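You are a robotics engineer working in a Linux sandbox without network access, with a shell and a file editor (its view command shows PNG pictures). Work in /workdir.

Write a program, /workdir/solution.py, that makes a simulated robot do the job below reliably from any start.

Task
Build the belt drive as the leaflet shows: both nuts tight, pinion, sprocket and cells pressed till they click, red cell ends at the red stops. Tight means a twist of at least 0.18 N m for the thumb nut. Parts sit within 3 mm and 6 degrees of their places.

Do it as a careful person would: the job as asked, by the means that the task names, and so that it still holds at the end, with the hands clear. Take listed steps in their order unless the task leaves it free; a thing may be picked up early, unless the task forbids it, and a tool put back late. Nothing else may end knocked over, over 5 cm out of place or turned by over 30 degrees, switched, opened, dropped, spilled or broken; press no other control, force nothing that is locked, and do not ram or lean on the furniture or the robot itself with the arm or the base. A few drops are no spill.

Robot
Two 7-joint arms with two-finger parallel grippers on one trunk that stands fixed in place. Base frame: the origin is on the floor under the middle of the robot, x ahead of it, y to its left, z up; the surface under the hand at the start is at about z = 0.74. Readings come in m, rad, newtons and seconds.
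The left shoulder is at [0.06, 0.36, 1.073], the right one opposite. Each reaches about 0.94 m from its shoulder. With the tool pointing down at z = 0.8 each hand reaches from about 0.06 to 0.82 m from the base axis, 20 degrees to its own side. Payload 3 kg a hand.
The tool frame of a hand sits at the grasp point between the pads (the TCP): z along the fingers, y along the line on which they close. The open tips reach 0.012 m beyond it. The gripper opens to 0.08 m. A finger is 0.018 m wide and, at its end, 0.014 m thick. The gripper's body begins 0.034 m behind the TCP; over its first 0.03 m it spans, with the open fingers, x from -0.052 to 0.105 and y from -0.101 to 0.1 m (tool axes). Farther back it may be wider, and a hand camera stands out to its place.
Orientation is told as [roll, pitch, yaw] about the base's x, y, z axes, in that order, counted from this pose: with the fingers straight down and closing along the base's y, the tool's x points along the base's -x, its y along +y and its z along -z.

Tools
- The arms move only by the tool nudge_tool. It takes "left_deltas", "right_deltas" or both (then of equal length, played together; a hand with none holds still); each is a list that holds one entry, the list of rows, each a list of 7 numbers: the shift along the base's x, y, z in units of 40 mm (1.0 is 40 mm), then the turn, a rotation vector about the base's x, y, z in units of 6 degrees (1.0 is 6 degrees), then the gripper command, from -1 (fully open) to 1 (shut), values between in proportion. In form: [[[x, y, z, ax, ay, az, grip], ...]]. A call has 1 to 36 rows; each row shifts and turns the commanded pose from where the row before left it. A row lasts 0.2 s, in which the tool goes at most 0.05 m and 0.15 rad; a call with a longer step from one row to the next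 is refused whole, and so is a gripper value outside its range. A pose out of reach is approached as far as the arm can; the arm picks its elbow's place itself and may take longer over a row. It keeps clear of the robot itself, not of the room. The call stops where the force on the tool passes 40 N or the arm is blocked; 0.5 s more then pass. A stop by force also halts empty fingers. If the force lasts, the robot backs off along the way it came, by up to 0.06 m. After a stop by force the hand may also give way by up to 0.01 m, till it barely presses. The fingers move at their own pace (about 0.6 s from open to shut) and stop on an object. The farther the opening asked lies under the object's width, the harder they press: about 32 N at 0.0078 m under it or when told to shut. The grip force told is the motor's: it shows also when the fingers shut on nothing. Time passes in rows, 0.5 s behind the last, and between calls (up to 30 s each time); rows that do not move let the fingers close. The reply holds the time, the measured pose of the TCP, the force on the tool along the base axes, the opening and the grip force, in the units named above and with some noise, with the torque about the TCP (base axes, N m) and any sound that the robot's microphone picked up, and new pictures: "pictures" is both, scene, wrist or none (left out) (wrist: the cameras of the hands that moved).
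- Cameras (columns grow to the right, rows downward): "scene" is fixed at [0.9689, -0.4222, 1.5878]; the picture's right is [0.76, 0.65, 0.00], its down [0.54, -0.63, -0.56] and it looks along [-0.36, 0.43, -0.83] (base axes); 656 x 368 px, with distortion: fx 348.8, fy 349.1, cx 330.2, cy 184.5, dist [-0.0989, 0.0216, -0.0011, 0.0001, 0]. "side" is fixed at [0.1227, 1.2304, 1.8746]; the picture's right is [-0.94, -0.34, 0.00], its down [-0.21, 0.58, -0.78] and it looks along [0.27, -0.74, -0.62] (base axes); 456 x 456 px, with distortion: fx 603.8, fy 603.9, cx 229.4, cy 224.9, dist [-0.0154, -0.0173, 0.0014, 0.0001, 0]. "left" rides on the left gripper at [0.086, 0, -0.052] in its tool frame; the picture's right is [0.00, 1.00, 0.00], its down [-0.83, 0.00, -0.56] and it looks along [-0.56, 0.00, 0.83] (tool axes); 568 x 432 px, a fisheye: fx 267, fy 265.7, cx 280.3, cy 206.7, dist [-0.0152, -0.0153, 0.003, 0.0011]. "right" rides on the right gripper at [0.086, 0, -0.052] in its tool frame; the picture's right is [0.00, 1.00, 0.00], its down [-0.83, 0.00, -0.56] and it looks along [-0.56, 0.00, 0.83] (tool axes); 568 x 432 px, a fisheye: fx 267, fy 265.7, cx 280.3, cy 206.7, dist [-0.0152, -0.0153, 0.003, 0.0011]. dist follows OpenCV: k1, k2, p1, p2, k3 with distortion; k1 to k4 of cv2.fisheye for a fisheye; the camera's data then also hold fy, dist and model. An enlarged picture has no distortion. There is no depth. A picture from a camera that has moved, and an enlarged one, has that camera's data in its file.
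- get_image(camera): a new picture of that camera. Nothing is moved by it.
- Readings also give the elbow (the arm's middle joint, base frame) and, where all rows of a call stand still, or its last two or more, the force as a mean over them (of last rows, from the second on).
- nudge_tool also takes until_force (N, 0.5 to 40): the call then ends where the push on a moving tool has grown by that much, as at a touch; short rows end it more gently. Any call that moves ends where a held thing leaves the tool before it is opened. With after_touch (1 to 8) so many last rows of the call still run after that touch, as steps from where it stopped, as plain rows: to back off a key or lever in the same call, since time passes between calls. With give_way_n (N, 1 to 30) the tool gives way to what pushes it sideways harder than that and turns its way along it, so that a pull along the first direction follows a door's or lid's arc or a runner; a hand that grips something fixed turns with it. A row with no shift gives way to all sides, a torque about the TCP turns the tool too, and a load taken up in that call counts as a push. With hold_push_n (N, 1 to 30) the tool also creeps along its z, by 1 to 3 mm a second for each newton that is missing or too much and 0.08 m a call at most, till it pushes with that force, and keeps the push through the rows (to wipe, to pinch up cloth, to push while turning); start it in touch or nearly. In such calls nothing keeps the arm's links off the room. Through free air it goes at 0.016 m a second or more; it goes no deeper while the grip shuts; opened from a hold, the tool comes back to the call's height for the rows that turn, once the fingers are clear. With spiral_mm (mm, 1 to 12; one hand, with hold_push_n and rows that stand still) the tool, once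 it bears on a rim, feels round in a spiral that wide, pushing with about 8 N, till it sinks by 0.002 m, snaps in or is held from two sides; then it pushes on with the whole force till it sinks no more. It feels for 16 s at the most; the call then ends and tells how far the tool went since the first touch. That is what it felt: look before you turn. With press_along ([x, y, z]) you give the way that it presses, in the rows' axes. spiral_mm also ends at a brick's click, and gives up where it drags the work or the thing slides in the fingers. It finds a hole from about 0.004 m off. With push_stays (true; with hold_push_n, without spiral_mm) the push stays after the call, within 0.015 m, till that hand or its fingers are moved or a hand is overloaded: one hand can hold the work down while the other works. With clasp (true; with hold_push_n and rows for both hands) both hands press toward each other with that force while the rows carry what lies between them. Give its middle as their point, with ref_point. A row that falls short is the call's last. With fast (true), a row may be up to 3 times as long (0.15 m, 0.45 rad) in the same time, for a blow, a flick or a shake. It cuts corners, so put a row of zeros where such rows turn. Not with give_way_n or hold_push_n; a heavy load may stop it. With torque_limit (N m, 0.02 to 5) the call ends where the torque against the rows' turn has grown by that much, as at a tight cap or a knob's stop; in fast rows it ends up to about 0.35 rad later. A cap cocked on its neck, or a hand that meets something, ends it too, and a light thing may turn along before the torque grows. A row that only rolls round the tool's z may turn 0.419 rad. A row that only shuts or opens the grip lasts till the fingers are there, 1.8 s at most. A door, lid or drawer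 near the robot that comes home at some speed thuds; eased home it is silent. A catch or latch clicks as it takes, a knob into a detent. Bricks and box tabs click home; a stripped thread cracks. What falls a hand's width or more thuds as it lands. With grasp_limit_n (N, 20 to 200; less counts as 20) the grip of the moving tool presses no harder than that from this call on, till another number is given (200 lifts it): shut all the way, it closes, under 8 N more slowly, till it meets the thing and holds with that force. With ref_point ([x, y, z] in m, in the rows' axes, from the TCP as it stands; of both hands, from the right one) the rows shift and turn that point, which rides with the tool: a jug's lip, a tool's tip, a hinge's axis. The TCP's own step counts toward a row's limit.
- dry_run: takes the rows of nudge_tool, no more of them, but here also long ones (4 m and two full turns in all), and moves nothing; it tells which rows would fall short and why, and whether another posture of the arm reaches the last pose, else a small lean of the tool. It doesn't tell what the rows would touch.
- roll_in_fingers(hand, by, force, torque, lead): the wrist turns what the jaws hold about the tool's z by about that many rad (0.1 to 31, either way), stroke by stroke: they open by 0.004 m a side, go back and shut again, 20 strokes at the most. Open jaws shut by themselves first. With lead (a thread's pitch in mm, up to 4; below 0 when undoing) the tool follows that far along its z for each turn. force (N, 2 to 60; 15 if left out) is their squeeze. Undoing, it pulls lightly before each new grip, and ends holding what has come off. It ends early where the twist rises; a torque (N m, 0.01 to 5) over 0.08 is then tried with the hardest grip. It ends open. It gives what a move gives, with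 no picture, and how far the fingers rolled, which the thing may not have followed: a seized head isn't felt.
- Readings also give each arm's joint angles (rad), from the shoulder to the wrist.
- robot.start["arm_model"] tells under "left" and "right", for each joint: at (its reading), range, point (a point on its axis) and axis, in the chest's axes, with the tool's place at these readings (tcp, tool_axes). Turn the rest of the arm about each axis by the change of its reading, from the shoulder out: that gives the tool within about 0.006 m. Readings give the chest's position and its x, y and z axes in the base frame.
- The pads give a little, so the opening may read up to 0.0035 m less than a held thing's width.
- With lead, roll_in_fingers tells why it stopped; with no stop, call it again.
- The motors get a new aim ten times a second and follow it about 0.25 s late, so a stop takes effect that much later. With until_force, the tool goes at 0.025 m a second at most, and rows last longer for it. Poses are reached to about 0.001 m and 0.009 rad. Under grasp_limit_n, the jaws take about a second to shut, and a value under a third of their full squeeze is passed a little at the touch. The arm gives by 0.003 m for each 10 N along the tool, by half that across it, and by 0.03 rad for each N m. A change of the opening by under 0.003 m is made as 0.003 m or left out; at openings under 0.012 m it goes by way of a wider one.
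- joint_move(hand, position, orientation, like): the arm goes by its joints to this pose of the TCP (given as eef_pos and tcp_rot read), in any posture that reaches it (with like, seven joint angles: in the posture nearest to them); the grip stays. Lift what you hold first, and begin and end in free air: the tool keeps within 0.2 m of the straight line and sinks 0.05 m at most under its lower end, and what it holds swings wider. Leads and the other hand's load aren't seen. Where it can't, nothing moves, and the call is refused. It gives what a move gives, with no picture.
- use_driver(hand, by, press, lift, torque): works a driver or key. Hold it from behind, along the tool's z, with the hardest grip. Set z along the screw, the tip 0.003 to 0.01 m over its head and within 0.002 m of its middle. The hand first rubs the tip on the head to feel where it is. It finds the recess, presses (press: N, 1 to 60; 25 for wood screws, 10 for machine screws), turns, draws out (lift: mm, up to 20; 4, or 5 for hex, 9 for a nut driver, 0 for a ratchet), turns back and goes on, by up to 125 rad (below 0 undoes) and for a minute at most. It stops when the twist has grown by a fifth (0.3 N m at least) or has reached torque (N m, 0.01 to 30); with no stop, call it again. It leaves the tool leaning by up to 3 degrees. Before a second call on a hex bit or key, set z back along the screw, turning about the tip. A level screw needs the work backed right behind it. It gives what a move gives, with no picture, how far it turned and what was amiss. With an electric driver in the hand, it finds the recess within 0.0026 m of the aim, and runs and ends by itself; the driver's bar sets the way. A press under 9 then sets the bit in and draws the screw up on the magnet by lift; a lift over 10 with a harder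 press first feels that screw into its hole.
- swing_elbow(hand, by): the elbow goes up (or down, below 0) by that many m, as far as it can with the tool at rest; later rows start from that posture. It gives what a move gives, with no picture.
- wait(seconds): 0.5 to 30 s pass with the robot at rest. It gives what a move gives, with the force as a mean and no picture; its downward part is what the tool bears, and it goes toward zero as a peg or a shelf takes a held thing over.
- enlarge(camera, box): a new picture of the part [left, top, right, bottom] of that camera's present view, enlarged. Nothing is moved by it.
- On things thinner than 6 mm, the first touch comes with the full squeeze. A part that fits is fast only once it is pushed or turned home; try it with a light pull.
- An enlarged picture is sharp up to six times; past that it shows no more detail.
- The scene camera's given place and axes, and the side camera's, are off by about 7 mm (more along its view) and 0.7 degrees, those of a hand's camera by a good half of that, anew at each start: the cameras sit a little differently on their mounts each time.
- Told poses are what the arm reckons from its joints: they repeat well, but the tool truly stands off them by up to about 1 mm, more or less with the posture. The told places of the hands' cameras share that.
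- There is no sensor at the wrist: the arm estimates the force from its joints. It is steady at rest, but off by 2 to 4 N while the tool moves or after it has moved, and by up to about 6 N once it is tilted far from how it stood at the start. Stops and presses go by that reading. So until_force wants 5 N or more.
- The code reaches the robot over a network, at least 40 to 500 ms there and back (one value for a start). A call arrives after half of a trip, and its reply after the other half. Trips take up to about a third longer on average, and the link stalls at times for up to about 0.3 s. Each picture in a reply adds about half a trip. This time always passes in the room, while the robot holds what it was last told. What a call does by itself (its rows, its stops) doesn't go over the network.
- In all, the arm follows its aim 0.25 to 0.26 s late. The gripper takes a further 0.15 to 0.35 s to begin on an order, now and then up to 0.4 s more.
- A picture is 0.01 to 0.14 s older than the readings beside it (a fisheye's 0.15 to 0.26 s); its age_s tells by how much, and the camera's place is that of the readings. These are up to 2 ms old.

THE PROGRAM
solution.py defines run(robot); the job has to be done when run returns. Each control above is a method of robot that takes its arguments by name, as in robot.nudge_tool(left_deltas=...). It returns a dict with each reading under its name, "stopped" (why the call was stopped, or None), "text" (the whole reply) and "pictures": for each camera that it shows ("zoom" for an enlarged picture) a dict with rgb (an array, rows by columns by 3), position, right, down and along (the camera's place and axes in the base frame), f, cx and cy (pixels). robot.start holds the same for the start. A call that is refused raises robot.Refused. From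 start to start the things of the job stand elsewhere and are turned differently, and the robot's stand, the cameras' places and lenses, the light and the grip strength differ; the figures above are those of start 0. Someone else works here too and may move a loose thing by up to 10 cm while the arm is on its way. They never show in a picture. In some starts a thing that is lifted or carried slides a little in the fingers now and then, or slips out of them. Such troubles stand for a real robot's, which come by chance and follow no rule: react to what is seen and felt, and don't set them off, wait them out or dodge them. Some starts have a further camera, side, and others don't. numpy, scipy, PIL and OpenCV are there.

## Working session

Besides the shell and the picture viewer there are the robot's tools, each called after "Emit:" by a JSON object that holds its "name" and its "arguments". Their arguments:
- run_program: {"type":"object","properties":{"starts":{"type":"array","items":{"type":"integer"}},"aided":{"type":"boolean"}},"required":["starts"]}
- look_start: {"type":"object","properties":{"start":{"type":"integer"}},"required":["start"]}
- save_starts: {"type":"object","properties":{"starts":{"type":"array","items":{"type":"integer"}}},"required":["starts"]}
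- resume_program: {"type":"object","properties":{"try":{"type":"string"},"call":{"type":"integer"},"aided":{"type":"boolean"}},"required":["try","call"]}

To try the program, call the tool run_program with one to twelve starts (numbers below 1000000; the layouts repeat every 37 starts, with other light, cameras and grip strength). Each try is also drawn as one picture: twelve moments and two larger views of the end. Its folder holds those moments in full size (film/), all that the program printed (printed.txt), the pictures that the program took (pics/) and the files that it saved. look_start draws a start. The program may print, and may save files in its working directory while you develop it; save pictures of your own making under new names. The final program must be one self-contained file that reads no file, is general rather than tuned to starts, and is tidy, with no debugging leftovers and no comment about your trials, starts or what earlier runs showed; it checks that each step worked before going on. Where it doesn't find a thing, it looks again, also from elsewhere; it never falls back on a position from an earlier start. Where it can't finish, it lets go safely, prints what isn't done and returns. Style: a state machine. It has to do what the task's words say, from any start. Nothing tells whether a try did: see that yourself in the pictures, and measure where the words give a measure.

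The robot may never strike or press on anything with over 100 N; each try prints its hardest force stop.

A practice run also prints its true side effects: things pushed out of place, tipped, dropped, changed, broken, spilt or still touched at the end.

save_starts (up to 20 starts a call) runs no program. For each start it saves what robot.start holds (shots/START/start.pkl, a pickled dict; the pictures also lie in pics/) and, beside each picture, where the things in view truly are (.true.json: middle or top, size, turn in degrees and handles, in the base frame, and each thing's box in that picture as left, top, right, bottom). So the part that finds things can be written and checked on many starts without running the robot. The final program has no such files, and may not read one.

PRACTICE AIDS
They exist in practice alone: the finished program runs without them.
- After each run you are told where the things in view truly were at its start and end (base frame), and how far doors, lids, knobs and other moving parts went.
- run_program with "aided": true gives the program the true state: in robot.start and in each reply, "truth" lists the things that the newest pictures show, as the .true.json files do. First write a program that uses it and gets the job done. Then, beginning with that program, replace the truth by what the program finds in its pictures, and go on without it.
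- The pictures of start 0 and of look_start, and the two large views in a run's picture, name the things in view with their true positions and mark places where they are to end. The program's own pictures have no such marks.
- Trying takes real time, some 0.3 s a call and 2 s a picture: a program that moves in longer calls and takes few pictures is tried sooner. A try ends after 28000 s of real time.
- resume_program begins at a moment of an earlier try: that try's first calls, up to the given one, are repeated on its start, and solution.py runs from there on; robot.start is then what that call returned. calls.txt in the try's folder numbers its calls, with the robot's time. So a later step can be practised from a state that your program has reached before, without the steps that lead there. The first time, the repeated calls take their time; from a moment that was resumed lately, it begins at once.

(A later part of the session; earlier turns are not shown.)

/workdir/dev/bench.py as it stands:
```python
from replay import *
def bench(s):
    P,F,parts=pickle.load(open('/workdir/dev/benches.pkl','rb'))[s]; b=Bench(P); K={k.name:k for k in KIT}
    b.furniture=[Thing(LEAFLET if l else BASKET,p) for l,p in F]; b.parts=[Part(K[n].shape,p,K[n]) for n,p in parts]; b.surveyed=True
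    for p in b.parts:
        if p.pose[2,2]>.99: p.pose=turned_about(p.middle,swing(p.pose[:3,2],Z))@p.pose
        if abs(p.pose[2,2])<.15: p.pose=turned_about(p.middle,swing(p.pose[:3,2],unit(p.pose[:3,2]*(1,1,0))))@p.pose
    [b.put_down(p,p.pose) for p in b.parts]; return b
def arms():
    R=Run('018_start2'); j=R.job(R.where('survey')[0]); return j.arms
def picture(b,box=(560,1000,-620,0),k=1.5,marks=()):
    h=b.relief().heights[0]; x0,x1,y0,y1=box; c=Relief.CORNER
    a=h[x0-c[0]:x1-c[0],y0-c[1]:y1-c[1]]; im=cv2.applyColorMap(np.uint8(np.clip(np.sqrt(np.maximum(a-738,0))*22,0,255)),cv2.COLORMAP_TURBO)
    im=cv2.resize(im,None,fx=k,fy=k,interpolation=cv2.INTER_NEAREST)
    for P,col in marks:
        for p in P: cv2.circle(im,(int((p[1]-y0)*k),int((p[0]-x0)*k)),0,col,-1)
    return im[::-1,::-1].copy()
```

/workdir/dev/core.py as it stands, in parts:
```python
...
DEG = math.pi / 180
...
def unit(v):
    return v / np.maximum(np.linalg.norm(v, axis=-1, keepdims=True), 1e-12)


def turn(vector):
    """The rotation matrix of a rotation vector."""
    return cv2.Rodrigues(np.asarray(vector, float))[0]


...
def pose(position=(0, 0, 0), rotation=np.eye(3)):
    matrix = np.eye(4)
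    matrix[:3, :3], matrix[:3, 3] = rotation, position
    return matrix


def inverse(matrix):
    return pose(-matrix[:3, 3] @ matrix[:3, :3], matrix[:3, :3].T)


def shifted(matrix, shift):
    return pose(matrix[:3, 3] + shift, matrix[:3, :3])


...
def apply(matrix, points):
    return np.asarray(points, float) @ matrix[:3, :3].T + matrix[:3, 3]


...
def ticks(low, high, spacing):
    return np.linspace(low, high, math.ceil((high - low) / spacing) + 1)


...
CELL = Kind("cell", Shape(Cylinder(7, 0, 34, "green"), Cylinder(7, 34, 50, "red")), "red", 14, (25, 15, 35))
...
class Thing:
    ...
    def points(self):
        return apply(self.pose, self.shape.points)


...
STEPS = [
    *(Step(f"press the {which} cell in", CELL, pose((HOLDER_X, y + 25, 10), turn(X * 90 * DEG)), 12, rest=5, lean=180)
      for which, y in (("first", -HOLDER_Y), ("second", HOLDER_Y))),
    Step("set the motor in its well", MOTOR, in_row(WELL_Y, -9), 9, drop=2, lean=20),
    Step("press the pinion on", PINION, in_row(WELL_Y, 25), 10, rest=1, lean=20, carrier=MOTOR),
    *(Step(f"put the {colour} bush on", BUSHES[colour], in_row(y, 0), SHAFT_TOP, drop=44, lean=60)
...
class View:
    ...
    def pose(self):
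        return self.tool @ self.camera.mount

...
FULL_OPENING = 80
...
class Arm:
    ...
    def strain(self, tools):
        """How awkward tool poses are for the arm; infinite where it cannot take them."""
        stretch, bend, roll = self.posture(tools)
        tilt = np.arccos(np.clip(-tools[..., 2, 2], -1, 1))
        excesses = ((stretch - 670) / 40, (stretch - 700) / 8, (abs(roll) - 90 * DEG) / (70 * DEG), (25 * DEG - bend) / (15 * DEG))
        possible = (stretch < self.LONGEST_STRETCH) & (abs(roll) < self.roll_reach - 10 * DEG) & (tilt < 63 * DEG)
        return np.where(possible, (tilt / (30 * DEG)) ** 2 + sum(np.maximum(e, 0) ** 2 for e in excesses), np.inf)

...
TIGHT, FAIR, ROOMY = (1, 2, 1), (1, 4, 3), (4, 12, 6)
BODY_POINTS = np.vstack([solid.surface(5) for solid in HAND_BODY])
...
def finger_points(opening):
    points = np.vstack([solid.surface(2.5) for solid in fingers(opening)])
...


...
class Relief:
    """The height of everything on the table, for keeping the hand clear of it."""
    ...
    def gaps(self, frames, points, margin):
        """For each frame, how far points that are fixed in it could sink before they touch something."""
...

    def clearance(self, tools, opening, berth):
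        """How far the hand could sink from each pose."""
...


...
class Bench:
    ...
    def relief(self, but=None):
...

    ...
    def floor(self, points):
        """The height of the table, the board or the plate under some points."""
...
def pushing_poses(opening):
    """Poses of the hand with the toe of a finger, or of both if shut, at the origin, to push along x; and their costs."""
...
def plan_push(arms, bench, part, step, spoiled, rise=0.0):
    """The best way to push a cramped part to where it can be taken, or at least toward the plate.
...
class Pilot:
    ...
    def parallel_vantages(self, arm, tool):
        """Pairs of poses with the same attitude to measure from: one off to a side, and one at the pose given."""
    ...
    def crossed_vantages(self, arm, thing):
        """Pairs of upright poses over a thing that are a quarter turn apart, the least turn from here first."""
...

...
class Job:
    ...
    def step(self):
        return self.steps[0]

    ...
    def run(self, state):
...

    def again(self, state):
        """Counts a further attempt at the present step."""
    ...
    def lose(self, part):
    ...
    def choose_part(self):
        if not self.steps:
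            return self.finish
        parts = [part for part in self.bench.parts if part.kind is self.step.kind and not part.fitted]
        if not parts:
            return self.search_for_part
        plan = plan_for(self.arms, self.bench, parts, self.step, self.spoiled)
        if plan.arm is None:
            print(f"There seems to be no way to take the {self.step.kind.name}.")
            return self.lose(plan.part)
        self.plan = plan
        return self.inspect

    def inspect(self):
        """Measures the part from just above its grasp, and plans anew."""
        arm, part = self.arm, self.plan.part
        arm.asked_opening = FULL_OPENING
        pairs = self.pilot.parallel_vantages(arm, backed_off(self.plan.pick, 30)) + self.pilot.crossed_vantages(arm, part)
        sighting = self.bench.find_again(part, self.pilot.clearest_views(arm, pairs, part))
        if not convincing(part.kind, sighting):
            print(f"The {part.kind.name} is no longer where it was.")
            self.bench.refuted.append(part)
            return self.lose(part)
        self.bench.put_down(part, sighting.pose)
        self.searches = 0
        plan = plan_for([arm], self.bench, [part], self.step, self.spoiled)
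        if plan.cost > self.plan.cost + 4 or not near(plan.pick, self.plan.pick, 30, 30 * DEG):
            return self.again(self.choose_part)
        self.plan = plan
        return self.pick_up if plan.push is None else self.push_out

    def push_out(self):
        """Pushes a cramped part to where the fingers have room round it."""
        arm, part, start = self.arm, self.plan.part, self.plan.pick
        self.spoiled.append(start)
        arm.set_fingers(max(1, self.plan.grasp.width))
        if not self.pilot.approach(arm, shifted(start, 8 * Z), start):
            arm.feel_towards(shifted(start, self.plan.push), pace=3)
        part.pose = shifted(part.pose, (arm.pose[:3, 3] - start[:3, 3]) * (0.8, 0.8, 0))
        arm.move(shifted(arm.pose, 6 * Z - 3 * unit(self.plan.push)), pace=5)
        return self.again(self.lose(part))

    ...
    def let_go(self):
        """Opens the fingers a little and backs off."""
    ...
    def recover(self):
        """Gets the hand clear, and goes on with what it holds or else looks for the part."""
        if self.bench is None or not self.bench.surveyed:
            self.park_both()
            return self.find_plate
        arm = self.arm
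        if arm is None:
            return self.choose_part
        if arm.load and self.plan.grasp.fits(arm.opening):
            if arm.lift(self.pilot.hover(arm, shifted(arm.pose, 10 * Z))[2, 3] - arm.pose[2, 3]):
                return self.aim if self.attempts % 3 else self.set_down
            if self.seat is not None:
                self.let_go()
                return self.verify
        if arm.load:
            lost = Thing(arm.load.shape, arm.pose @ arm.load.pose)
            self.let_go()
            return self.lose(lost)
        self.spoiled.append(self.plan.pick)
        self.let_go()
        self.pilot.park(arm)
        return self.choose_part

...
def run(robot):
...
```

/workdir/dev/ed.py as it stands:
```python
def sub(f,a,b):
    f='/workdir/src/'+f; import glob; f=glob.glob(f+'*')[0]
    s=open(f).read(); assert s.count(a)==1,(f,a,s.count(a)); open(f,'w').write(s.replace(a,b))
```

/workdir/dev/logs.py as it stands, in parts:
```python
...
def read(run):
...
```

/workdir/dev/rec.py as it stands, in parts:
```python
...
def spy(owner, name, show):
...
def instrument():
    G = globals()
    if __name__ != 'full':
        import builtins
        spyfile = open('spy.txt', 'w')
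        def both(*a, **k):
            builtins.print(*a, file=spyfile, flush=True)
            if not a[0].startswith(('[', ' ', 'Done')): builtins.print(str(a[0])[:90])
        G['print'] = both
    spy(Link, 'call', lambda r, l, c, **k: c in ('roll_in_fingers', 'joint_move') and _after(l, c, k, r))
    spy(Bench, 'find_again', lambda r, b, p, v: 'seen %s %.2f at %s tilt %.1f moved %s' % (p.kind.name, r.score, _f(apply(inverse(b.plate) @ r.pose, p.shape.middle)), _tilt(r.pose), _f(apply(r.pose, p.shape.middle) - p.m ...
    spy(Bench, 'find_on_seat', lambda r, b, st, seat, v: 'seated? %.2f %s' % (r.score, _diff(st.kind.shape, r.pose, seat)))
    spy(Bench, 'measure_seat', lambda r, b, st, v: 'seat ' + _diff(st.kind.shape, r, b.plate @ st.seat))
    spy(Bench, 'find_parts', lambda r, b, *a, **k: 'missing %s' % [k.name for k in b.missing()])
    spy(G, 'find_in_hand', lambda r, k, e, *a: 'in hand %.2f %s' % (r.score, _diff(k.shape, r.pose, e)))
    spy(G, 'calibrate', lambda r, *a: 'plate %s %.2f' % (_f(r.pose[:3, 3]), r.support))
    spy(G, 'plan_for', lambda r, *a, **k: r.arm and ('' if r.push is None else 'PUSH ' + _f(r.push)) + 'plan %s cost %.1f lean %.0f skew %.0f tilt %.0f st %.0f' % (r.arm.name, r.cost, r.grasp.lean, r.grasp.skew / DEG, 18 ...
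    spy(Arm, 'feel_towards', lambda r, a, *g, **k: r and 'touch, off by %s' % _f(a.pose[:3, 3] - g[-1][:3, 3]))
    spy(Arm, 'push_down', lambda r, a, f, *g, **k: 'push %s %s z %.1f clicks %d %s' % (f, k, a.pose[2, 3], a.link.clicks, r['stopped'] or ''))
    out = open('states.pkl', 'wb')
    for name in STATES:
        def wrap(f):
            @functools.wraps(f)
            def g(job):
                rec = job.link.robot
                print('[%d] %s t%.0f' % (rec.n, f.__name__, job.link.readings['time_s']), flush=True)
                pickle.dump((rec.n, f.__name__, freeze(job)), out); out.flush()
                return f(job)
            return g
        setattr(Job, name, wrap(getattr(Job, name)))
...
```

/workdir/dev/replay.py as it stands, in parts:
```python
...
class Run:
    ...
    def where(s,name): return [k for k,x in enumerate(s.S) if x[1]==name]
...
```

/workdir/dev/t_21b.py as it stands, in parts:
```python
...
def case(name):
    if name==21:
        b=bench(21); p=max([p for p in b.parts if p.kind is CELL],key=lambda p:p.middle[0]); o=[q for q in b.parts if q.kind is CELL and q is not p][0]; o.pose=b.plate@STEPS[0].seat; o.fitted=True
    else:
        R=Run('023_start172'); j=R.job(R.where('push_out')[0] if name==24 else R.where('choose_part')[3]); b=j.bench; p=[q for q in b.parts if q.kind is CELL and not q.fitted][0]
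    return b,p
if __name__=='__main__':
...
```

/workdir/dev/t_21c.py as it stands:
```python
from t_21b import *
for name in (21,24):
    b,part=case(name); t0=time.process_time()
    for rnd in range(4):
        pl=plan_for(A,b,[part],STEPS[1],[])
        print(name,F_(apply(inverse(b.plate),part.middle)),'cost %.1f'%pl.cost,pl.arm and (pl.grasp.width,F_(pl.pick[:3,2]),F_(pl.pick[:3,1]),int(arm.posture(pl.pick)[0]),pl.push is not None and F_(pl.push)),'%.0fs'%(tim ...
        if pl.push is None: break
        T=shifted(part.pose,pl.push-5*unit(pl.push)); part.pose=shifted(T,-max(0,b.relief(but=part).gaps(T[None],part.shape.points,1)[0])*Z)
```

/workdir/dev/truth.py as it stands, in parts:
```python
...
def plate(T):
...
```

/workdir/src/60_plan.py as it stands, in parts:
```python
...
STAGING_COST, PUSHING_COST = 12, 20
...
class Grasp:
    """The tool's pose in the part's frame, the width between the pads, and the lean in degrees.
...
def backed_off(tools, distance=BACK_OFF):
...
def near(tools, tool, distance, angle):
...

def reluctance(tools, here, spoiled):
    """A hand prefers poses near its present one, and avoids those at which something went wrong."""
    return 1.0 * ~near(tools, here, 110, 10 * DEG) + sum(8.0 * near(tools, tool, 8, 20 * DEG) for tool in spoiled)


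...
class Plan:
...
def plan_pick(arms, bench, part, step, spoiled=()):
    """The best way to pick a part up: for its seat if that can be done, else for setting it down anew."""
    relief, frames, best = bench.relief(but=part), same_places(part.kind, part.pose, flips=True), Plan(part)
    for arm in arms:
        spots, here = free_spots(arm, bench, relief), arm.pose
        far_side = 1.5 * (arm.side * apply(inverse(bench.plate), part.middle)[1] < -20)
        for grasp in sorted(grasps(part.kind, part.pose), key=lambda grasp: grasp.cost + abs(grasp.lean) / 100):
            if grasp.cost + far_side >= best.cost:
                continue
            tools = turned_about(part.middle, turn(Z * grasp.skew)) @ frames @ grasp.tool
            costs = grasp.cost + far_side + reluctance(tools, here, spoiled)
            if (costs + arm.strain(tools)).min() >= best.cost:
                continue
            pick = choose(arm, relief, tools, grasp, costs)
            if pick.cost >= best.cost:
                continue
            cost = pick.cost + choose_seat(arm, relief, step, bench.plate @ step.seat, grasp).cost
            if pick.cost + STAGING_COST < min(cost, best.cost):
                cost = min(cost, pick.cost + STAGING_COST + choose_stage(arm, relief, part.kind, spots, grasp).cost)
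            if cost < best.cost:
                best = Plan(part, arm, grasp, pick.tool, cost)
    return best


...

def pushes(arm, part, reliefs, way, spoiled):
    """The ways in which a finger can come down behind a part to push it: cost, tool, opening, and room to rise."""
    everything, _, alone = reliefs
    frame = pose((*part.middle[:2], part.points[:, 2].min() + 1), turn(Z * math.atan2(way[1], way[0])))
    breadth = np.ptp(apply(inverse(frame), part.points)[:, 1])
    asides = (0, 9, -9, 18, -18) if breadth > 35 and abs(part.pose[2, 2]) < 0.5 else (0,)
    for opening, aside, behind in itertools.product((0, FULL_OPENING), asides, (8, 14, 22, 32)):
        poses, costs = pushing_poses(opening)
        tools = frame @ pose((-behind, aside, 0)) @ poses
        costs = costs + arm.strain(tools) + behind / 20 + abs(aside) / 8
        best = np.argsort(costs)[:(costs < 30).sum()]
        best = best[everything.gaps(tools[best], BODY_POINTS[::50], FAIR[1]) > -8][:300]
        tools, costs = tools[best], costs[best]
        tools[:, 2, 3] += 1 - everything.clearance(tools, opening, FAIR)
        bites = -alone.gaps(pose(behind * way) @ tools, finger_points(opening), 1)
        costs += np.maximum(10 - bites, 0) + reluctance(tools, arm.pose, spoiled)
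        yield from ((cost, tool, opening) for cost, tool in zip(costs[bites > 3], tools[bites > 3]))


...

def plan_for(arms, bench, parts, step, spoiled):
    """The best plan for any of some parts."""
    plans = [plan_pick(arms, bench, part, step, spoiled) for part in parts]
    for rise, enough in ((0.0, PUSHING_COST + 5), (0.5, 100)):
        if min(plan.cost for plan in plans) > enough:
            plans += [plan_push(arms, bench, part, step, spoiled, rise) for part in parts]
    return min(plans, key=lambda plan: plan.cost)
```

```bash
cd /workdir/dev; for s in 21 172 177 157; do echo == $s; grep -v "^\[" ../runs/024_start$s/spy.txt | cut -c1-130 | grep -v "missing \[\]" | sed -n '3,200p'; done
```

```text
== 21
      plan right cost 5.0 lean -100 skew 0 tilt 9 st 680
      seen cell 0.76 at (151.5,-201.5,-3.8) tilt 90.0 moved (0.5,1.3,-0.6)
      plan right cost 3.9 lean -90 skew 0 tilt 0 st 710
      in hand 0.83 (-0.8,0.3,-1.1) rot(0.0,0.8,0.2)
      plan right cost 1.4 lean -90 skew 0 tilt 0 st 553
      seen cell 0.68 at (-19.8,-199.8,-4.5) tilt 90.0 moved (-0.1,0.1,0.6)
      plan right cost 1.4 lean -90 skew 0 tilt 0 st 553
      in hand 0.85 (-0.6,0.4,-0.7) rot(-0.0,1.0,0.2)
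      seat (1.3,-1.1,0.0) rot(-0.0,-0.0,0.0)
      push 20 {} z 790.1 clicks 1 
      seated? 0.80 (-0.9,1.4,1.0) rot(-0.0,-0.0,-0.4)
Done: press the first cell in.
      PUSH (-13.8,10.0,8.5)plan right cost 42.4 lean 0 skew 0 tilt 47 st 703
      seen cell 0.77 at (228.4,-339.0,-12.5) tilt 90.0 moved (-0.6,2.4,-0.3)
      PUSH (-19.6,-4.2,0.0)plan right cost 43.8 lean 0 skew 0 tilt 42 st 710
      PUSH (-34.3,20.7,0.0)plan right cost 39.6 lean 0 skew 0 tilt 39 st 704
      seen cell 0.69 at (213.3,-340.0,-12.4) tilt 90.0 moved (0.5,1.4,-0.0)
      PUSH (-34.7,19.9,0.0)plan right cost 40.4 lean 0 skew 0 tilt 39 st 704
      PUSH (-8.3,14.8,8.5)plan right cost 30.4 lean 0 skew 0 tilt 38 st 688
      seen cell 0.73 at (183.0,-324.3,-12.9) tilt 90.0 moved (0.1,0.7,-0.4)
      PUSH (-7.9,15.1,8.5)plan right cost 39.5 lean 0 skew 0 tilt 33 st 700
      PUSH (-7.9,15.1,8.5)plan right cost 39.5 lean 0 skew 0 tilt 33 st 700
      seen cell 0.74 at (183.0,-324.2,-12.9) tilt 90.0 moved (-0.0,0.1,1.2)
      PUSH (-7.9,15.1,8.5)plan right cost 39.6 lean 0 skew 0 tilt 33 st 700
      PUSH (-15.3,-7.4,8.5)plan right cost 31.9 lean 0 skew 0 tilt 34 st 698
      seen cell 0.76 at (180.4,-322.2,-13.5) tilt 90.0 moved (1.1,1.2,-1.2)
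      no plan
      no plan
There seems to be no way to take the cell.
      PUSH (-7.4,15.3,8.5)plan right cost 32.6 lean 0 skew 0 tilt 26 st 700
      seen cell 0.82 at (180.6,-323.0,-13.6) tilt 90.0 moved (0.9,0.8,-1.1)
      PUSH (-7.9,15.0,8.5)plan right cost 38.7 lean 0 skew 0 tilt 26 st 701
      PUSH (-7.9,15.0,8.5)plan right cost 38.7 lean 0 skew 0 tilt 26 st 701
      seen cell 0.79 at (180.9,-322.5,-12.9) tilt 90.0 moved (0.3,0.5,1.2)
      PUSH (-8.0,15.0,8.5)plan right cost 39.2 lean 0 skew 0 tilt 26 st 701
      PUSH (30.5,25.9,0.0)plan right cost 30.0 lean 0 skew 0 tilt 38 st 669
      seen cell 0.78 at (176.6,-318.8,-12.6) tilt 90.0 moved (0.8,0.8,-0.3)
      PUSH (31.6,24.6,0.0)plan right cost 34.6 lean 0 skew 0 tilt 41 st 676
      PUSH (31.6,24.6,0.0)plan right cost 34.6 lean 0 skew 0 tilt 41 st 676
      seen cell 0.68 at (176.4,-319.0,-13.2) tilt 90.0 moved (-0.3,-0.2,0.9)
      PUSH (31.5,24.6,0.0)plan right cost 34.2 lean 0 skew 0 tilt 41 st 676
      PUSH (19.9,1.9,0.0)plan right cost 27.2 lean 0 skew 0 tilt 10 st 684
      seen cell 0.86 at (188.2,-298.2,-14.2) tilt 90.0 moved (0.7,-0.7,-1.1)
      PUSH (19.9,1.5,0.0)plan right cost 27.5 lean 0 skew 0 tilt 6 st 681
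      plan right cost 16.7 lean -60 skew 32 tilt 28 st 710
      seen cell 0.78 at (205.5,-294.7,-15.4) tilt 90.0 moved (-1.1,1.0,-2.2)
      plan right cost 14.4 lean -60 skew 32 tilt 30 st 710
      in hand 0.80 (0.3,0.2,0.4) rot(0.0,4.2,-0.0)
      seat (1.0,-0.4,0.0) rot(-0.0,-0.0,-0.1)
      push 20 {} z 790.2 clicks 2 
      seated? 0.74 (-0.5,0.9,1.1) rot(0.0,0.0,-1.0)
Done: press the second cell in.
      plan left cost 2.9 lean 0 skew 0 tilt 1 st 403
      seen motor 0.62 at (-119.4,176.8,10.1) tilt 0.0 moved (0.4,0.8,0.3)
      plan left cost 1.8 lean 0 skew 0 tilt 0 st 407
      in hand 0.58 (-0.5,0.2,-0.6) rot(0.2,-0.9,-0.0)
      seat (0.2,0.5,0.0) rot(0.0,0.0,0.2)
      seated? 0.45 (-0.3,0.3,0.9) rot(0.0,0.0,0.0)
Done: set the motor in its well.
== 172
      plan right cost 3.2 lean 80 skew 0 tilt 6 st 657
      seen cell 0.79 at (151.3,-185.4,-4.9) tilt 90.0 moved (2.2,0.7,-1.1)
      plan right cost 2.3 lean 80 skew 0 tilt 10 st 649
      in hand 0.76 (-0.3,0.1,-0.4) rot(-0.0,0.6,-0.2)
      seat (0.3,0.6,0.0) rot(0.0,0.0,0.1)
      push 20 {} z 790.7 clicks 1 
      seated? 0.80 (-0.2,0.1,0.6) rot(0.0,0.0,0.1)
Done: press the first cell in.
      PUSH (-18.3,8.1,0.0)plan right cost 37.3 lean 0 skew 0 tilt 32 st 702
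      seen cell 0.75 at (206.0,-330.7,-13.3) tilt 90.0 moved (-1.5,0.5,0.0)
      PUSH (-15.2,37.0,0.0)plan right cost 36.2 lean 0 skew 0 tilt 38 st 697
      PUSH (-15.2,37.0,0.0)plan right cost 36.2 lean 0 skew 0 tilt 38 st 697
      seen cell 0.77 at (206.5,-331.3,-13.3) tilt 90.0 moved (0.4,-0.6,0.8)
      PUSH (-15.4,36.9,0.0)plan right cost 35.9 lean 0 skew 0 tilt 38 st 698
      PUSH (27.7,58.8,0.0)plan right cost 27.8 lean 0 skew 0 tilt 34 st 657
      seen cell 0.78 at (186.5,-308.5,-13.4) tilt 90.0 moved (-0.0,0.7,-0.7)
      PUSH (26.3,59.4,0.0)plan right cost 27.6 lean 0 skew 0 tilt 38 st 665
      plan right cost 6.8 lean 80 skew -20 tilt 8 st 707
      seen cell 0.77 at (205.4,-254.7,-13.4) tilt 90.0 moved (0.0,0.4,-0.2)
      plan right cost 5.1 lean 80 skew -20 tilt 10 st 703
      in hand 0.76 (-0.2,0.2,-0.3) rot(0.0,1.2,0.0)
      seat (0.2,0.6,0.0) rot(-0.0,0.0,0.1)
      touch, off by (-0.9,0.9,1.9)
      push 10 {'spiral_mm': 3} z 780.9 clicks 1 stopped in row 5 (right hand): it sank and bears again, or is held from two sides;
      push 20 {} z 790.7 clicks 2 
      seated? 0.74 (0.2,-0.1,0.7) rot(-0.0,0.0,-0.0)
Done: press the second cell in.
      plan right cost 2.3 lean 0 skew 0 tilt 1 st 479
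      seen motor 0.66 at (-111.9,-17.2,9.5) tilt 0.0 moved (0.2,1.2,-0.4)
      plan right cost 2.3 lean 0 skew 0 tilt 0 st 484
      in hand 0.63 (-0.3,0.2,-0.3) rot(0.6,-0.6,-0.0)
      seat (0.5,0.5,0.0) rot(0.0,0.0,0.2)
      touch, off by (0.3,-0.5,3.8)
      push 10 {'spiral_mm': 3} z 785.4 clicks 2 stopped in row 5 (right hand): it sank and bears again, or is held from two sides;
      seated? 0.59 (-0.2,0.4,0.8) rot(0.0,0.0,0.0)
Done: set the motor in its well.
== 177
      plan right cost 7.3 lean 110 skew 0 tilt 19 st 699
      seen cell 0.79 at (151.9,-203.8,-5.5) tilt 90.0 moved (0.2,-0.6,-0.7)
      plan right cost 6.2 lean 110 skew 0 tilt 20 st 697
      in hand 0.75 (0.1,0.5,0.2) rot(-0.0,-0.4,0.0)
      seat (0.1,0.1,0.0) rot(-0.0,-0.0,-0.0)
      push 20 {} z 790.6 clicks 1 
      seated? 0.78 (-0.1,0.3,0.4) rot(-0.0,0.0,-0.2)
Done: press the first cell in.
      plan right cost 21.6 lean inf skew 0 tilt 23 st 700
      seen cell 0.76 at (87.5,-335.3,-4.1) tilt 90.0 moved (0.1,0.1,0.1)
      plan right cost 19.1 lean inf skew 0 tilt 30 st 707
      plan right cost 1.3 lean 90 skew 0 tilt 0 st 524
      seen cell 0.82 at (-178.9,-78.0,-13.4) tilt 90.0 moved (0.7,1.3,0.7)
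      plan right cost 0.3 lean 90 skew 0 tilt 0 st 525
      in hand 0.71 (-0.4,0.4,-0.5) rot(-0.0,0.1,0.1)
      seat (-0.1,0.1,0.0) rot(-0.0,-0.0,-0.2)
      push 20 {} z 790.6 clicks 2 
      seated? 0.74 (-0.0,0.3,0.4) rot(0.0,-0.0,-0.5)
Done: press the second cell in.
      plan left cost 17.9 lean -45 skew 0 tilt 45 st 432
      seen motor 0.56 at (-165.8,78.4,-8.0) tilt 90.0 moved (0.9,0.3,-0.9)
      plan left cost 18.0 lean -45 skew 0 tilt 45 st 432
      plan left cost 2.5 lean 0 skew 0 tilt 0 st 498
      seen motor 0.61 at (-83.0,163.5,9.6) tilt 0.0 moved (-2.8,3.7,0.1)
      plan left cost 1.5 lean 0 skew 0 tilt 0 st 494
      in hand 0.45 (-0.3,0.1,-0.3) rot(-0.4,-0.7,-0.0)
      seat (0.1,0.1,0.0) rot(0.0,0.0,-0.1)
      seated? 0.52 (0.4,0.8,0.4) rot(0.0,0.0,0.0)
Done: set the motor in its well.
      straighten left (-0.3,0.3,-0.0,1.8,0.0,1.0,-0.3)
== 157
      plan right cost 17.5 lean inf skew 0 tilt 1 st 614
      seen cell 0.64 at (76.9,-146.3,-4.9) tilt 90.0 moved (0.3,0.5,-0.2)
      plan right cost 16.5 lean inf skew 0 tilt 0 st 613
      plan right cost 2.2 lean 90 skew 0 tilt 0 st 506
      seen cell 0.77 at (-20.5,-220.1,-4.3) tilt 90.0 moved (-0.1,-0.0,0.8)
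      plan right cost 1.2 lean 90 skew 0 tilt 0 st 506
      in hand 0.77 (-0.5,0.1,-0.8) rot(-0.0,0.3,0.0)
      seat (0.1,-0.2,0.0) rot(0.0,-0.0,-0.1)
      push 20 {} z 789.8 clicks 1 
      seated? 0.82 (-0.2,0.3,0.3) rot(0.0,-0.0,-0.7)
Done: press the first cell in.
      PUSH (-20.1,34.6,0.0)plan right cost 28.8 lean 0 skew 0 tilt 18 st 655
      seen cell 0.87 at (151.6,-325.5,-4.7) tilt 90.0 moved (0.9,1.2,-0.0)
      PUSH (16.8,62.8,0.0)plan right cost 26.3 lean 0 skew 0 tilt 18 st 646
      PUSH (6.3,15.8,8.5)plan right cost 33.6 lean 0 skew 0 tilt 16 st 652
      seen cell 0.79 at (183.5,-267.4,-13.6) tilt 90.0 moved (0.5,-0.1,-1.1)
      PUSH (7.1,15.4,8.5)plan right cost 33.8 lean 0 skew 0 tilt 16 st 654
      PUSH (6.4,15.8,8.5)plan right cost 33.9 lean 0 skew 0 tilt 16 st 648
      seen cell 0.82 at (184.1,-266.8,-14.1) tilt 90.0 moved (1.0,-0.2,-1.7)
      PUSH (7.1,15.4,8.5)plan right cost 34.8 lean 0 skew 0 tilt 17 st 659
      PUSH (6.7,15.6,8.5)plan right cost 35.5 lean 0 skew 0 tilt 0 st 693
      seen cell 0.87 at (184.4,-266.9,-14.0) tilt 90.0 moved (1.1,0.2,-0.7)
      PUSH (7.2,15.4,8.5)plan right cost 35.4 lean 0 skew 0 tilt 6 st 691
      PUSH (6.5,15.7,8.5)plan right cost 35.1 lean 0 skew 0 tilt 16 st 650
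      seen cell 0.82 at (183.9,-267.0,-13.8) tilt 90.0 moved (0.6,-0.7,-0.7)
      PUSH (7.1,15.4,8.5)plan right cost 35.5 lean 0 skew 0 tilt 15 st 690
      PUSH (6.1,15.9,8.5)plan right cost 33.4 lean 0 skew 0 tilt 16 st 649
      seen cell 0.80 at (183.9,-267.0,-13.8) tilt 90.0 moved (0.7,-0.4,-1.0)
      PUSH (7.1,15.4,8.5)plan right cost 35.6 lean 0 skew 0 tilt 9 st 689
      PUSH (7.2,18.7,0.0)plan right cost 35.1 lean 0 skew 0 tilt 16 st 647
      seen cell 0.81 at (183.8,-267.0,-13.9) tilt 90.0 moved (1.8,-0.7,-2.6)
      PUSH (7.1,15.5,8.5)plan right cost 35.6 lean 0 skew 0 tilt 0 st 673
      PUSH (7.1,15.5,8.5)plan right cost 35.6 lean 0 skew 0 tilt 0 st 673
      seen cell 0.83 at (184.5,-267.1,-14.0) tilt 90.0 moved (0.7,-0.1,0.1)
      PUSH (7.2,15.4,8.5)plan right cost 35.4 lean 0 skew 0 tilt 3 st 677
      PUSH (6.2,15.8,8.5)plan right cost 33.8 lean 0 skew 0 tilt 16 st 648
      seen cell 0.83 at (184.1,-266.5,-14.0) tilt 90.0 moved (1.6,-0.4,-2.2)
      PUSH (7.1,15.4,8.5)plan right cost 35.3 lean 0 skew 0 tilt 18 st 650
      PUSH (6.8,15.6,8.5)plan right cost 35.5 lean 0 skew 0 tilt 16 st 651
      seen cell 0.81 at (183.5,-266.4,-13.7) tilt 90.0 moved (-0.3,-0.5,-0.1)
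      PUSH (7.0,15.5,8.5)plan right cost 35.8 lean 0 skew 0 tilt 0 st 661
      PUSH (7.0,15.5,8.5)plan right cost 35.8 lean 0 skew 0 tilt 0 st 661
      seen cell 0.81 at (183.8,-266.6,-14.0) tilt 90.0 moved (0.3,-0.2,0.0)
      PUSH (7.2,15.4,8.5)plan right cost 35.5 lean 0 skew 0 tilt 0 st 662
      PUSH (6.1,15.9,8.5)plan right cost 34.5 lean 0 skew 0 tilt 9 st 679
      seen cell 0.82 at (183.7,-266.5,-13.7) tilt 90.0 moved (1.5,-0.2,-1.8)
      PUSH (7.1,15.4,8.5)plan right cost 35.2 lean 0 skew 0 tilt 0 st 689
      PUSH (6.7,15.6,8.5)plan right cost 35.7 lean 0 skew 0 tilt 0 st 684
      seen cell 0.83 at (184.3,-266.5,-13.9) tilt 90.0 moved (0.9,0.1,-0.7)
      PUSH (7.2,15.4,8.5)plan right cost 35.6 lean 0 skew 0 tilt 3 st 686
      PUSH (6.3,15.8,8.5)plan right cost 35.6 lean 0 skew 0 tilt 0 st 688
      seen cell 0.85 at (184.0,-266.5,-13.9) tilt 90.0 moved (1.1,0.2,-1.2)
      PUSH (7.2,15.4,8.5)plan right cost 35.6 lean 0 skew 0 tilt 0 st 693
      PUSH (6.4,15.7,8.5)plan right cost 34.0 lean 0 skew 0 tilt 16 st 649
      seen cell 0.82 at (183.8,-266.5,-13.8) tilt 90.0 moved (-0.1,-0.5,-1.5)
      PUSH (7.2,15.4,8.5)plan right cost 35.6 lean 0 skew 0 tilt 42 st 635
      PUSH (7.2,15.4,8.5)plan right cost 35.6 lean 0 skew 0 tilt 42 st 635
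      seen cell 0.82 at (184.4,-266.4,-13.8) tilt 90.0 moved (0.7,0.1,0.3)
      PUSH (7.3,15.4,8.5)plan right cost 36.2 lean 0 skew 0 tilt 6 st 677
      PUSH (7.3,15.4,8.5)plan right cost 36.2 lean 0 skew 0 tilt 6 st 677
      seen cell 0.83 at (183.8,-266.7,-13.7) tilt 90.0 moved (-0.6,-0.3,0.3)
      PUSH (7.4,15.3,8.5)plan right cost 35.7 lean 0 skew 0 tilt 6 st 676
      PUSH (6.6,15.7,8.5)plan right cost 33.9 lean 0 skew 0 tilt 16 st 649
      seen cell 0.79 at (183.6,-266.4,-13.8) tilt 90.0 moved (-0.4,0.1,-1.2)
      PUSH (7.2,15.4,8.5)plan right cost 35.6 lean 0 skew 0 tilt 42 st 634
      PUSH (7.2,15.4,8.5)plan right cost 35.6 lean 0 skew 0 tilt 42 st 634
      seen cell 0.85 at (184.3,-266.3,-14.1) tilt 90.0 moved (0.7,0.1,-0.0)
      PUSH (7.3,15.3,8.5)plan right cost 35.5 lean 0 skew 0 tilt 15 st 690
      PUSH (7.3,15.3,8.5)plan right cost 35.5 lean 0 skew 0 tilt 15 st 690
      seen cell 0.84 at (183.8,-266.3,-13.4) tilt 90.0 moved (-0.5,-0.1,0.7)
      PUSH (7.3,15.4,8.5)plan right cost 36.3 lean 0 skew 0 tilt 0 st 681
      PUSH (7.3,15.4,8.5)plan right cost 36.3 lean 0 skew 0 tilt 0 st 681
      seen cell 0.83 at (184.6,-266.7,-13.9) tilt 90.0 moved (0.7,-0.3,0.2)
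      PUSH (7.3,15.3,8.5)plan right cost 35.9 lean 0 skew 0 tilt 0 st 673
Not done: press the second cell in.
Not done: set the motor in its well.
```

```bash
cd /workdir/dev; cat > t_prof.py <<'E'
from t_21b import *
import cProfile,pstats
b,part=case(24); pushing_poses(0); pushing_poses(80); print(len(pushing_poses(0)[1]),len(pushing_poses(80)[1]))
cProfile.run('plan_push(A,b,part,STEPS[1],[])','/tmp/p'); pstats.Stats('/tmp/p').sort_stats('cumtime').print_stats(14)
E
python3 t_prof.py | cut -c1-150 | grep -v "^$"
```

```text
5940 14256
Sun Dec 27 18:36:40 2026    /tmp/p
         5154964 function calls (5154956 primitive calls) in 23.723 seconds
   Ordered by: cumulative time
   List reduced from 220 to 14 due to restriction <14>
   ncalls  tottime  percall  cumtime  percall filename:lineno(function)
        1    0.000    0.000   23.746   23.746 {built-in method builtins.exec}
        1    0.001    0.001   23.746   23.746 <string>:1(<module>)
        1    0.009    0.009   23.745   23.745 /workdir/dev/full.py:1504(plan_push)
       42    0.010    0.000   15.265    0.363 {built-in method builtins.sorted}
     3517    0.340    0.000   14.648    0.004 /workdir/dev/full.py:1485(pushes)
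    15763    6.772    0.000   11.621    0.001 /workdir/dev/full.py:1048(gaps)
    20614    0.493    0.000    8.729    0.000 /workdir/dev/full.py:908(strain)
       13    0.237    0.018    8.345    0.642 /workdir/dev/full.py:1446(plan_pick)
    20614    2.976    0.000    7.863    0.000 /workdir/dev/full.py:892(posture)
     1620    0.149    0.000    7.122    0.004 /workdir/dev/full.py:1055(clearance)
    47289    1.876    0.000    4.495    0.000 /workdir/dev/full.py:1052(<genexpr>)
   206156    0.907    0.000    3.072    0.000 /workdir/dev/full.py:27(unit)
   474357    2.798    0.000    2.798    0.000 {method 'reduce' of 'numpy.ufunc' objects}
```

```bash
cd /workdir/dev; python3 - <<'E'
import re
from ed import sub
f='/workdir/src/60_plan.py'; s=open(f).read()
i=s.index('def pushes('); 
s=s[:i]+'''def pushing_frame(part, way):
    """A frame under a part's middle with its x along the way of a push."""
    return pose((*part.middle[:2], part.points[:, 2].min() + 1), turn(Z * math.atan2(way[1], way[0])))


def pushes(arm, part, frame, relief):
    """The ways in which a finger can come down behind a part, the best first: cost, tool and opening."""
    alone, found = Relief([part], -math.inf), []
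    breadth = np.ptp(apply(inverse(frame), part.points)[:, 1])
    asides = (0, 9, -9, 18, -18) if breadth > 35 and abs(part.pose[2, 2]) < 0.5 else (0,)
    for opening in (0, FULL_OPENING):
        poses, costs = pushing_poses(opening)
        inside = shifted(frame, 35 * unit(arm.shoulder - frame[:3, 3]))
        poses, costs = (some[arm.strain(inside @ poses) < 10] for some in (poses, costs))
        for aside, behind in itertools.product(asides, (8, 14, 22, 30)):
            tools = frame @ pose((-behind, aside, 0)) @ poses
            total = costs + arm.strain(tools) + behind / 20 + abs(aside) / 8
            best = np.argsort(total)[:(total < 30).sum()]
            best = best[relief.gaps(tools[best], BODY_POINTS[::50], FAIR[1]) > -8][:200]
            tools, total = tools[best], total[best]
            tools[:, 2, 3] += 1 - relief.clearance(tools, opening, FAIR)
            bites = -alone.gaps(pose(behind * frame[:3, 0]) @ tools, finger_points(opening), 1)
            found += [(cost + max(10 - bite, 0), tool, opening) for cost, tool, bite in zip(total, tools, bites) if bite > 3]
    return sorted(found, key=lambda option: option[0])


def pushing_ways(bench, part):
    """Directions for a push, each with its cost: along the bench's edges, and by the axis of a lying part."""
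    lying = abs(part.pose[2, 2]) < 0.5
    heading = unit(part.pose[:3, 2] * (1, 1, 0)) if lying else bench.plate[:3, 0]
    ways = [(turn(Z * eighth * 45 * DEG) @ heading, 2.0 * lying * (eighth % 2)) for eighth in range(8)]
    edges = [turn(Z * quarter * 90 * DEG) @ bench.plate[:3, 0] for quarter in range(4)]
    return ways + [(edge, 1.0) for edge in edges if max(edge @ way for way, _ in ways) < math.cos(6 * DEG)]


def plan_push(arms, bench, part, step, spoiled):
    """The best way to push a cramped part to where it can be taken, or at least toward the plate."""
    everything, others, best = bench.relief(), bench.relief(but=part), Plan(part)
    start, middle, core = part.pose, part.middle, 0.75 * part.shape.points + 0.25 * part.shape.middle
    for (way, extra), arm in itertools.product(pushing_ways(bench, part), arms):
        frame, inward = pushing_frame(part, way), unit(bench.plate[:3, 3] - middle) @ way
        if inward < -0.65 or others.gaps(shifted(start, 6 * way)[None], core, 1)[0] < -1.5:
            continue
        options = pushes(arm, part, frame, everything)
        for distance in (6, 15, 35, 60):
            strokes = np.array([pose(shift * way) for shift in ticks(5, distance + 5, 6)])
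            while options and (np.isinf(arm.strain(strokes[-1] @ options[0][1]))
                               or others.clearance(strokes @ options[0][1], options[0][2], FAIR).min() < 0):
                options.pop(0)
            if not options or others.gaps(strokes[:-1] @ start, core, 1).min() < -1.5:
                break
            cost, tool, opening = options[0]
            cost = PUSHING_COST + cost / 2 + extra + 3 * (distance < 10) - inward * distance / 30 + avoidance(frame, spoiled)
            after = math.inf
            if cost < best.cost and bench.floor(middle + (distance + 8) * way) == bench.floor(middle):
                part.pose = shifted(start, distance * way)
                after = plan_pick(arms, bench, part, step).cost
                part.pose = start
            cost += min(after, 36) / 3 if inward > 0.3 or after < PUSHING_COST + 10 * inward else math.inf
            if cost < best.cost:
                best = Plan(part, arm, Grasp(None, opening, 0), tool, cost, strokes[-1, :3, 3])
    return best


'''
open(f,'w').write(s)
sub('60_plan','''def reluctance(tools, here, spoiled):
    """A hand prefers poses near its present one, and avoids those at which something went wrong."""
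    return 1.0 * ~near(tools, here, 110, 10 * DEG) + sum(8.0 * near(tools, tool, 8, 20 * DEG) for tool in spoiled)
''','''def avoidance(poses, spoiled):
    """The cost of being near poses that were already tried in vain."""
    return sum(8.0 * near(poses, tried, 8, 20 * DEG) for tried in spoiled)
''')
sub('60_plan','''far_side + reluctance(tools, here, spoiled)''','''far_side + 1.0 * ~near(tools, here, 110, 10 * DEG) + avoidance(tools, spoiled)''')
sub('70_job','''        plan = plan_for(self.arms, self.bench, parts, self.step, self.spoiled)
        if plan.arm is None:
            print(f"There seems to be no way to take the {self.step.kind.name}.")
            return self.lose(plan.part)
        self.plan = plan
        return self.inspect
''','''        plans = [plan_pick(self.arms, self.bench, part, self.step, self.spoiled) for part in parts]
        self.plan = min(plans, key=lambda plan: plan.cost)
        if self.plan.arm is None:
            self.plan.arm = min(self.arms, key=lambda arm: np.linalg.norm(arm.shoulder - self.plan.part.middle))
        return self.inspect
''')
sub('70_job','''        arm, part = self.arm, self.plan.part
        arm.asked_opening = FULL_OPENING
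        pairs = self.pilot.parallel_vantages(arm, backed_off(self.plan.pick, 30)) + self.pilot.crossed_vantages(arm, part)
''','''        arm, part, earlier = self.arm, self.plan.part, self.plan
        arm.asked_opening = FULL_OPENING
        pairs = self.pilot.crossed_vantages(arm, part)
        if earlier.pick is not None:
            pairs = self.pilot.parallel_vantages(arm, backed_off(earlier.pick, 30)) + pairs
''')
sub('70_job','''        plan = plan_for([arm], self.bench, [part], self.step, self.spoiled)
        if plan.cost > self.plan.cost + 4 or not near(plan.pick, self.plan.pick, 30, 30 * DEG):
            return self.again(self.choose_part)
        self.plan = plan
        return self.pick_up if plan.push is None else self.push_out
''','''        plan = plan_pick([arm], self.bench, part, self.step, self.spoiled)
        if plan.cost > earlier.cost + 4:
            return self.again(self.choose_part)
        if plan.cost > PUSHING_COST + 5:
            plan = min(plan, plan_push(self.arms, self.bench, part, self.step, self.spoiled), key=lambda plan: plan.cost)
        if plan.arm is None:
            print(f"There seems to be no way to take the {part.kind.name}.")
            return self.again(self.lose(part))
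        self.plan = plan
        if plan.push is not None:
            return self.push_out
        return self.pick_up if earlier.pick is None or near(plan.pick, earlier.pick, 30, 30 * DEG) else self.again(self.inspect)
''')
sub('70_job','''        self.spoiled.append(start)
''','''        self.spoiled.append(pushing_frame(part, self.plan.push))
''')
sub('70_job','''        self.spoiled.append(self.plan.pick)
        self.let_go()
''','''        if self.plan.pick is not None:
            self.spoiled.append(self.plan.pick)
            self.let_go()
''')
s=open('rec.py').read()
s=s.replace("    spy(G, 'plan_for', lambda","    for _n in ('plan_pick', 'plan_push'): spy(G, _n, lambda").replace("r.arm and ('' if r.push","len(a) > 4 and (r.arm and ('' if r.push").replace("or 'no plan')","or 'no plan'))")
s+='''def plan_for(arms, bench, parts, step, spoiled):
    p = min((plan_pick(arms, bench, part, step, spoiled) for part in parts), key=lambda p: p.cost)
    return min(p, plan_push(arms, bench, p.part, step, spoiled), key=lambda p: p.cost) if p.cost > 25 else p
'''
open('rec.py','w').write(s)
s=open('t_21b.py').read()
s=s.replace("    else:\n        R=Run('023","    elif name==9:\n        R=Run('024_start157'); j=R.job(R.where('push_out')[2]); b=j.bench; p=[q for q in b.parts if q.kind is CELL and not q.fitted][0]\n    elif name>=2100:\n        R=Run('024_start21'); j=R.job(R.where('push_out')[name-2100]); b=j.bench; p=[q for q in b.parts if q.kind is CELL and not q.fitted][0]\n    else:\n        R=Run('023")
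open('t_21b.py','w').write(s)
E
./mk.sh; sed -i 's/for name in (21,24)/for name in map(int,sys.argv[1:])/; s/range(4)/range(6)/' t_21c.py; (python3 t_21c.py 21 2100 2102 2103 > /tmp/a.txt &  python3 t_21c.py 24 9 2104 2105 > /tmp/b.txt; wait); cat /tmp/a.txt /tmp/b.txt
```

```text
built
21 (227.4,-340.7,-14.1) cost 46.7 (80, '(0.7,-0.2,-0.7)', '(-0.7,-0.1,-0.7)', 709, '(-11.0,-0.0,0.0)') 10s
21 (221.4,-340.7,-14.1) cost 41.5 (80, '(0.6,-0.3,-0.8)', '(-0.8,-0.0,-0.6)', 710, '(-40.0,-0.0,0.0)') 23s
21 (186.4,-340.7,-14.1) cost 39.0 (80, '(0.5,-0.3,-0.8)', '(-0.9,-0.1,-0.5)', 706, '(-19.8,-3.0,0.0)') 37s
21 (171.6,-342.9,-14.1) cost inf None 44s
2100 (228.4,-339.0,-14.1) cost 43.3 (80, '(0.6,-0.1,-0.7)', '(-0.8,-0.2,-0.6)', 710, '(-19.6,-4.2,0.0)') 10s
2100 (213.8,-342.1,-14.1) cost 40.1 (80, '(0.6,-0.3,-0.8)', '(-0.8,0.0,-0.6)', 706, '(-33.6,21.7,0.0)') 22s
2100 (184.4,-323.1,-14.1) cost 31.9 (80, '(0.5,-0.4,-0.8)', '(-0.9,-0.0,-0.5)', 687, '(-0.1,65.0,0.0)') 36s
2100 (184.4,-263.1,-14.1) cost 23.9 (np.float64(50.0), '(0.4,-0.0,-0.9)', '(-0.1,-1.0,0.0)', 665, False) 37s
2102 (183.0,-324.2,-14.1) cost 42.3 (80, '(0.5,-0.3,-0.8)', '(-0.9,-0.3,-0.4)', 700, '(-5.1,9.8,0.0)') 9s
2102 (180.2,-318.9,-14.1) cost 28.0 (80, '(0.5,-0.4,-0.8)', '(-0.8,-0.0,-0.5)', 665, '(19.5,62.0,0.0)') 19s
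2102 (198.2,-261.7,-14.1) cost 8.1 (14, '(0.1,0.5,-0.9)', '(1.0,-0.3,0.0)', 705, False) 19s
2103 (180.9,-322.5,-14.1) cost inf None 8s
24 (206.5,-331.1,-14.1) cost 36.2 (80, '(0.0,-0.5,-0.8)', '(-1.0,-0.2,0.1)', 701, '(-20.0,0.0,0.0)') 22s
24 (191.5,-331.1,-14.1) cost 31.3 (80, '(0.3,-0.4,-0.9)', '(-0.9,-0.0,-0.4)', 672, '(18.5,7.6,0.0)') 39s
24 (205.4,-325.4,-14.1) cost 16.2 (14, '(0.1,-0.5,-0.9)', '(-1.0,-0.3,0.0)', 704, False) 40s
9 (184.1,-266.8,-14.1) cost 28.4 (80, '(0.1,0.1,-1.0)', '(0.0,1.0,0.1)', 677, '(0.1,65.0,0.0)') 7s
9 (184.1,-206.8,-14.1) cost 21.5 (np.float64(50.0), '(0.1,0.0,-1.0)', '(-0.1,1.0,0.0)', 683, False) 8s
2104 (176.4,-319.0,-14.1) cost 34.2 (80, '(0.5,-0.5,-0.8)', '(-0.9,-0.1,-0.5)', 675, '(31.5,24.6,0.0)') 18s
2104 (204.0,-297.4,-14.1) cost 17.0 (14, '(0.3,-0.4,-0.9)', '(-0.8,-0.7,0.0)', 701, False) 19s
2105 (188.2,-298.2,-14.1) cost 27.4 (80, '(-0.1,0.1,-1.0)', '(1.0,0.1,-0.1)', 677, '(19.9,1.5,0.0)') 15s
2105 (203.1,-297.1,-14.1) cost 7.5 (14, '(0.1,0.0,-1.0)', '(1.0,0.1,0.1)', 711, False) 16s
```

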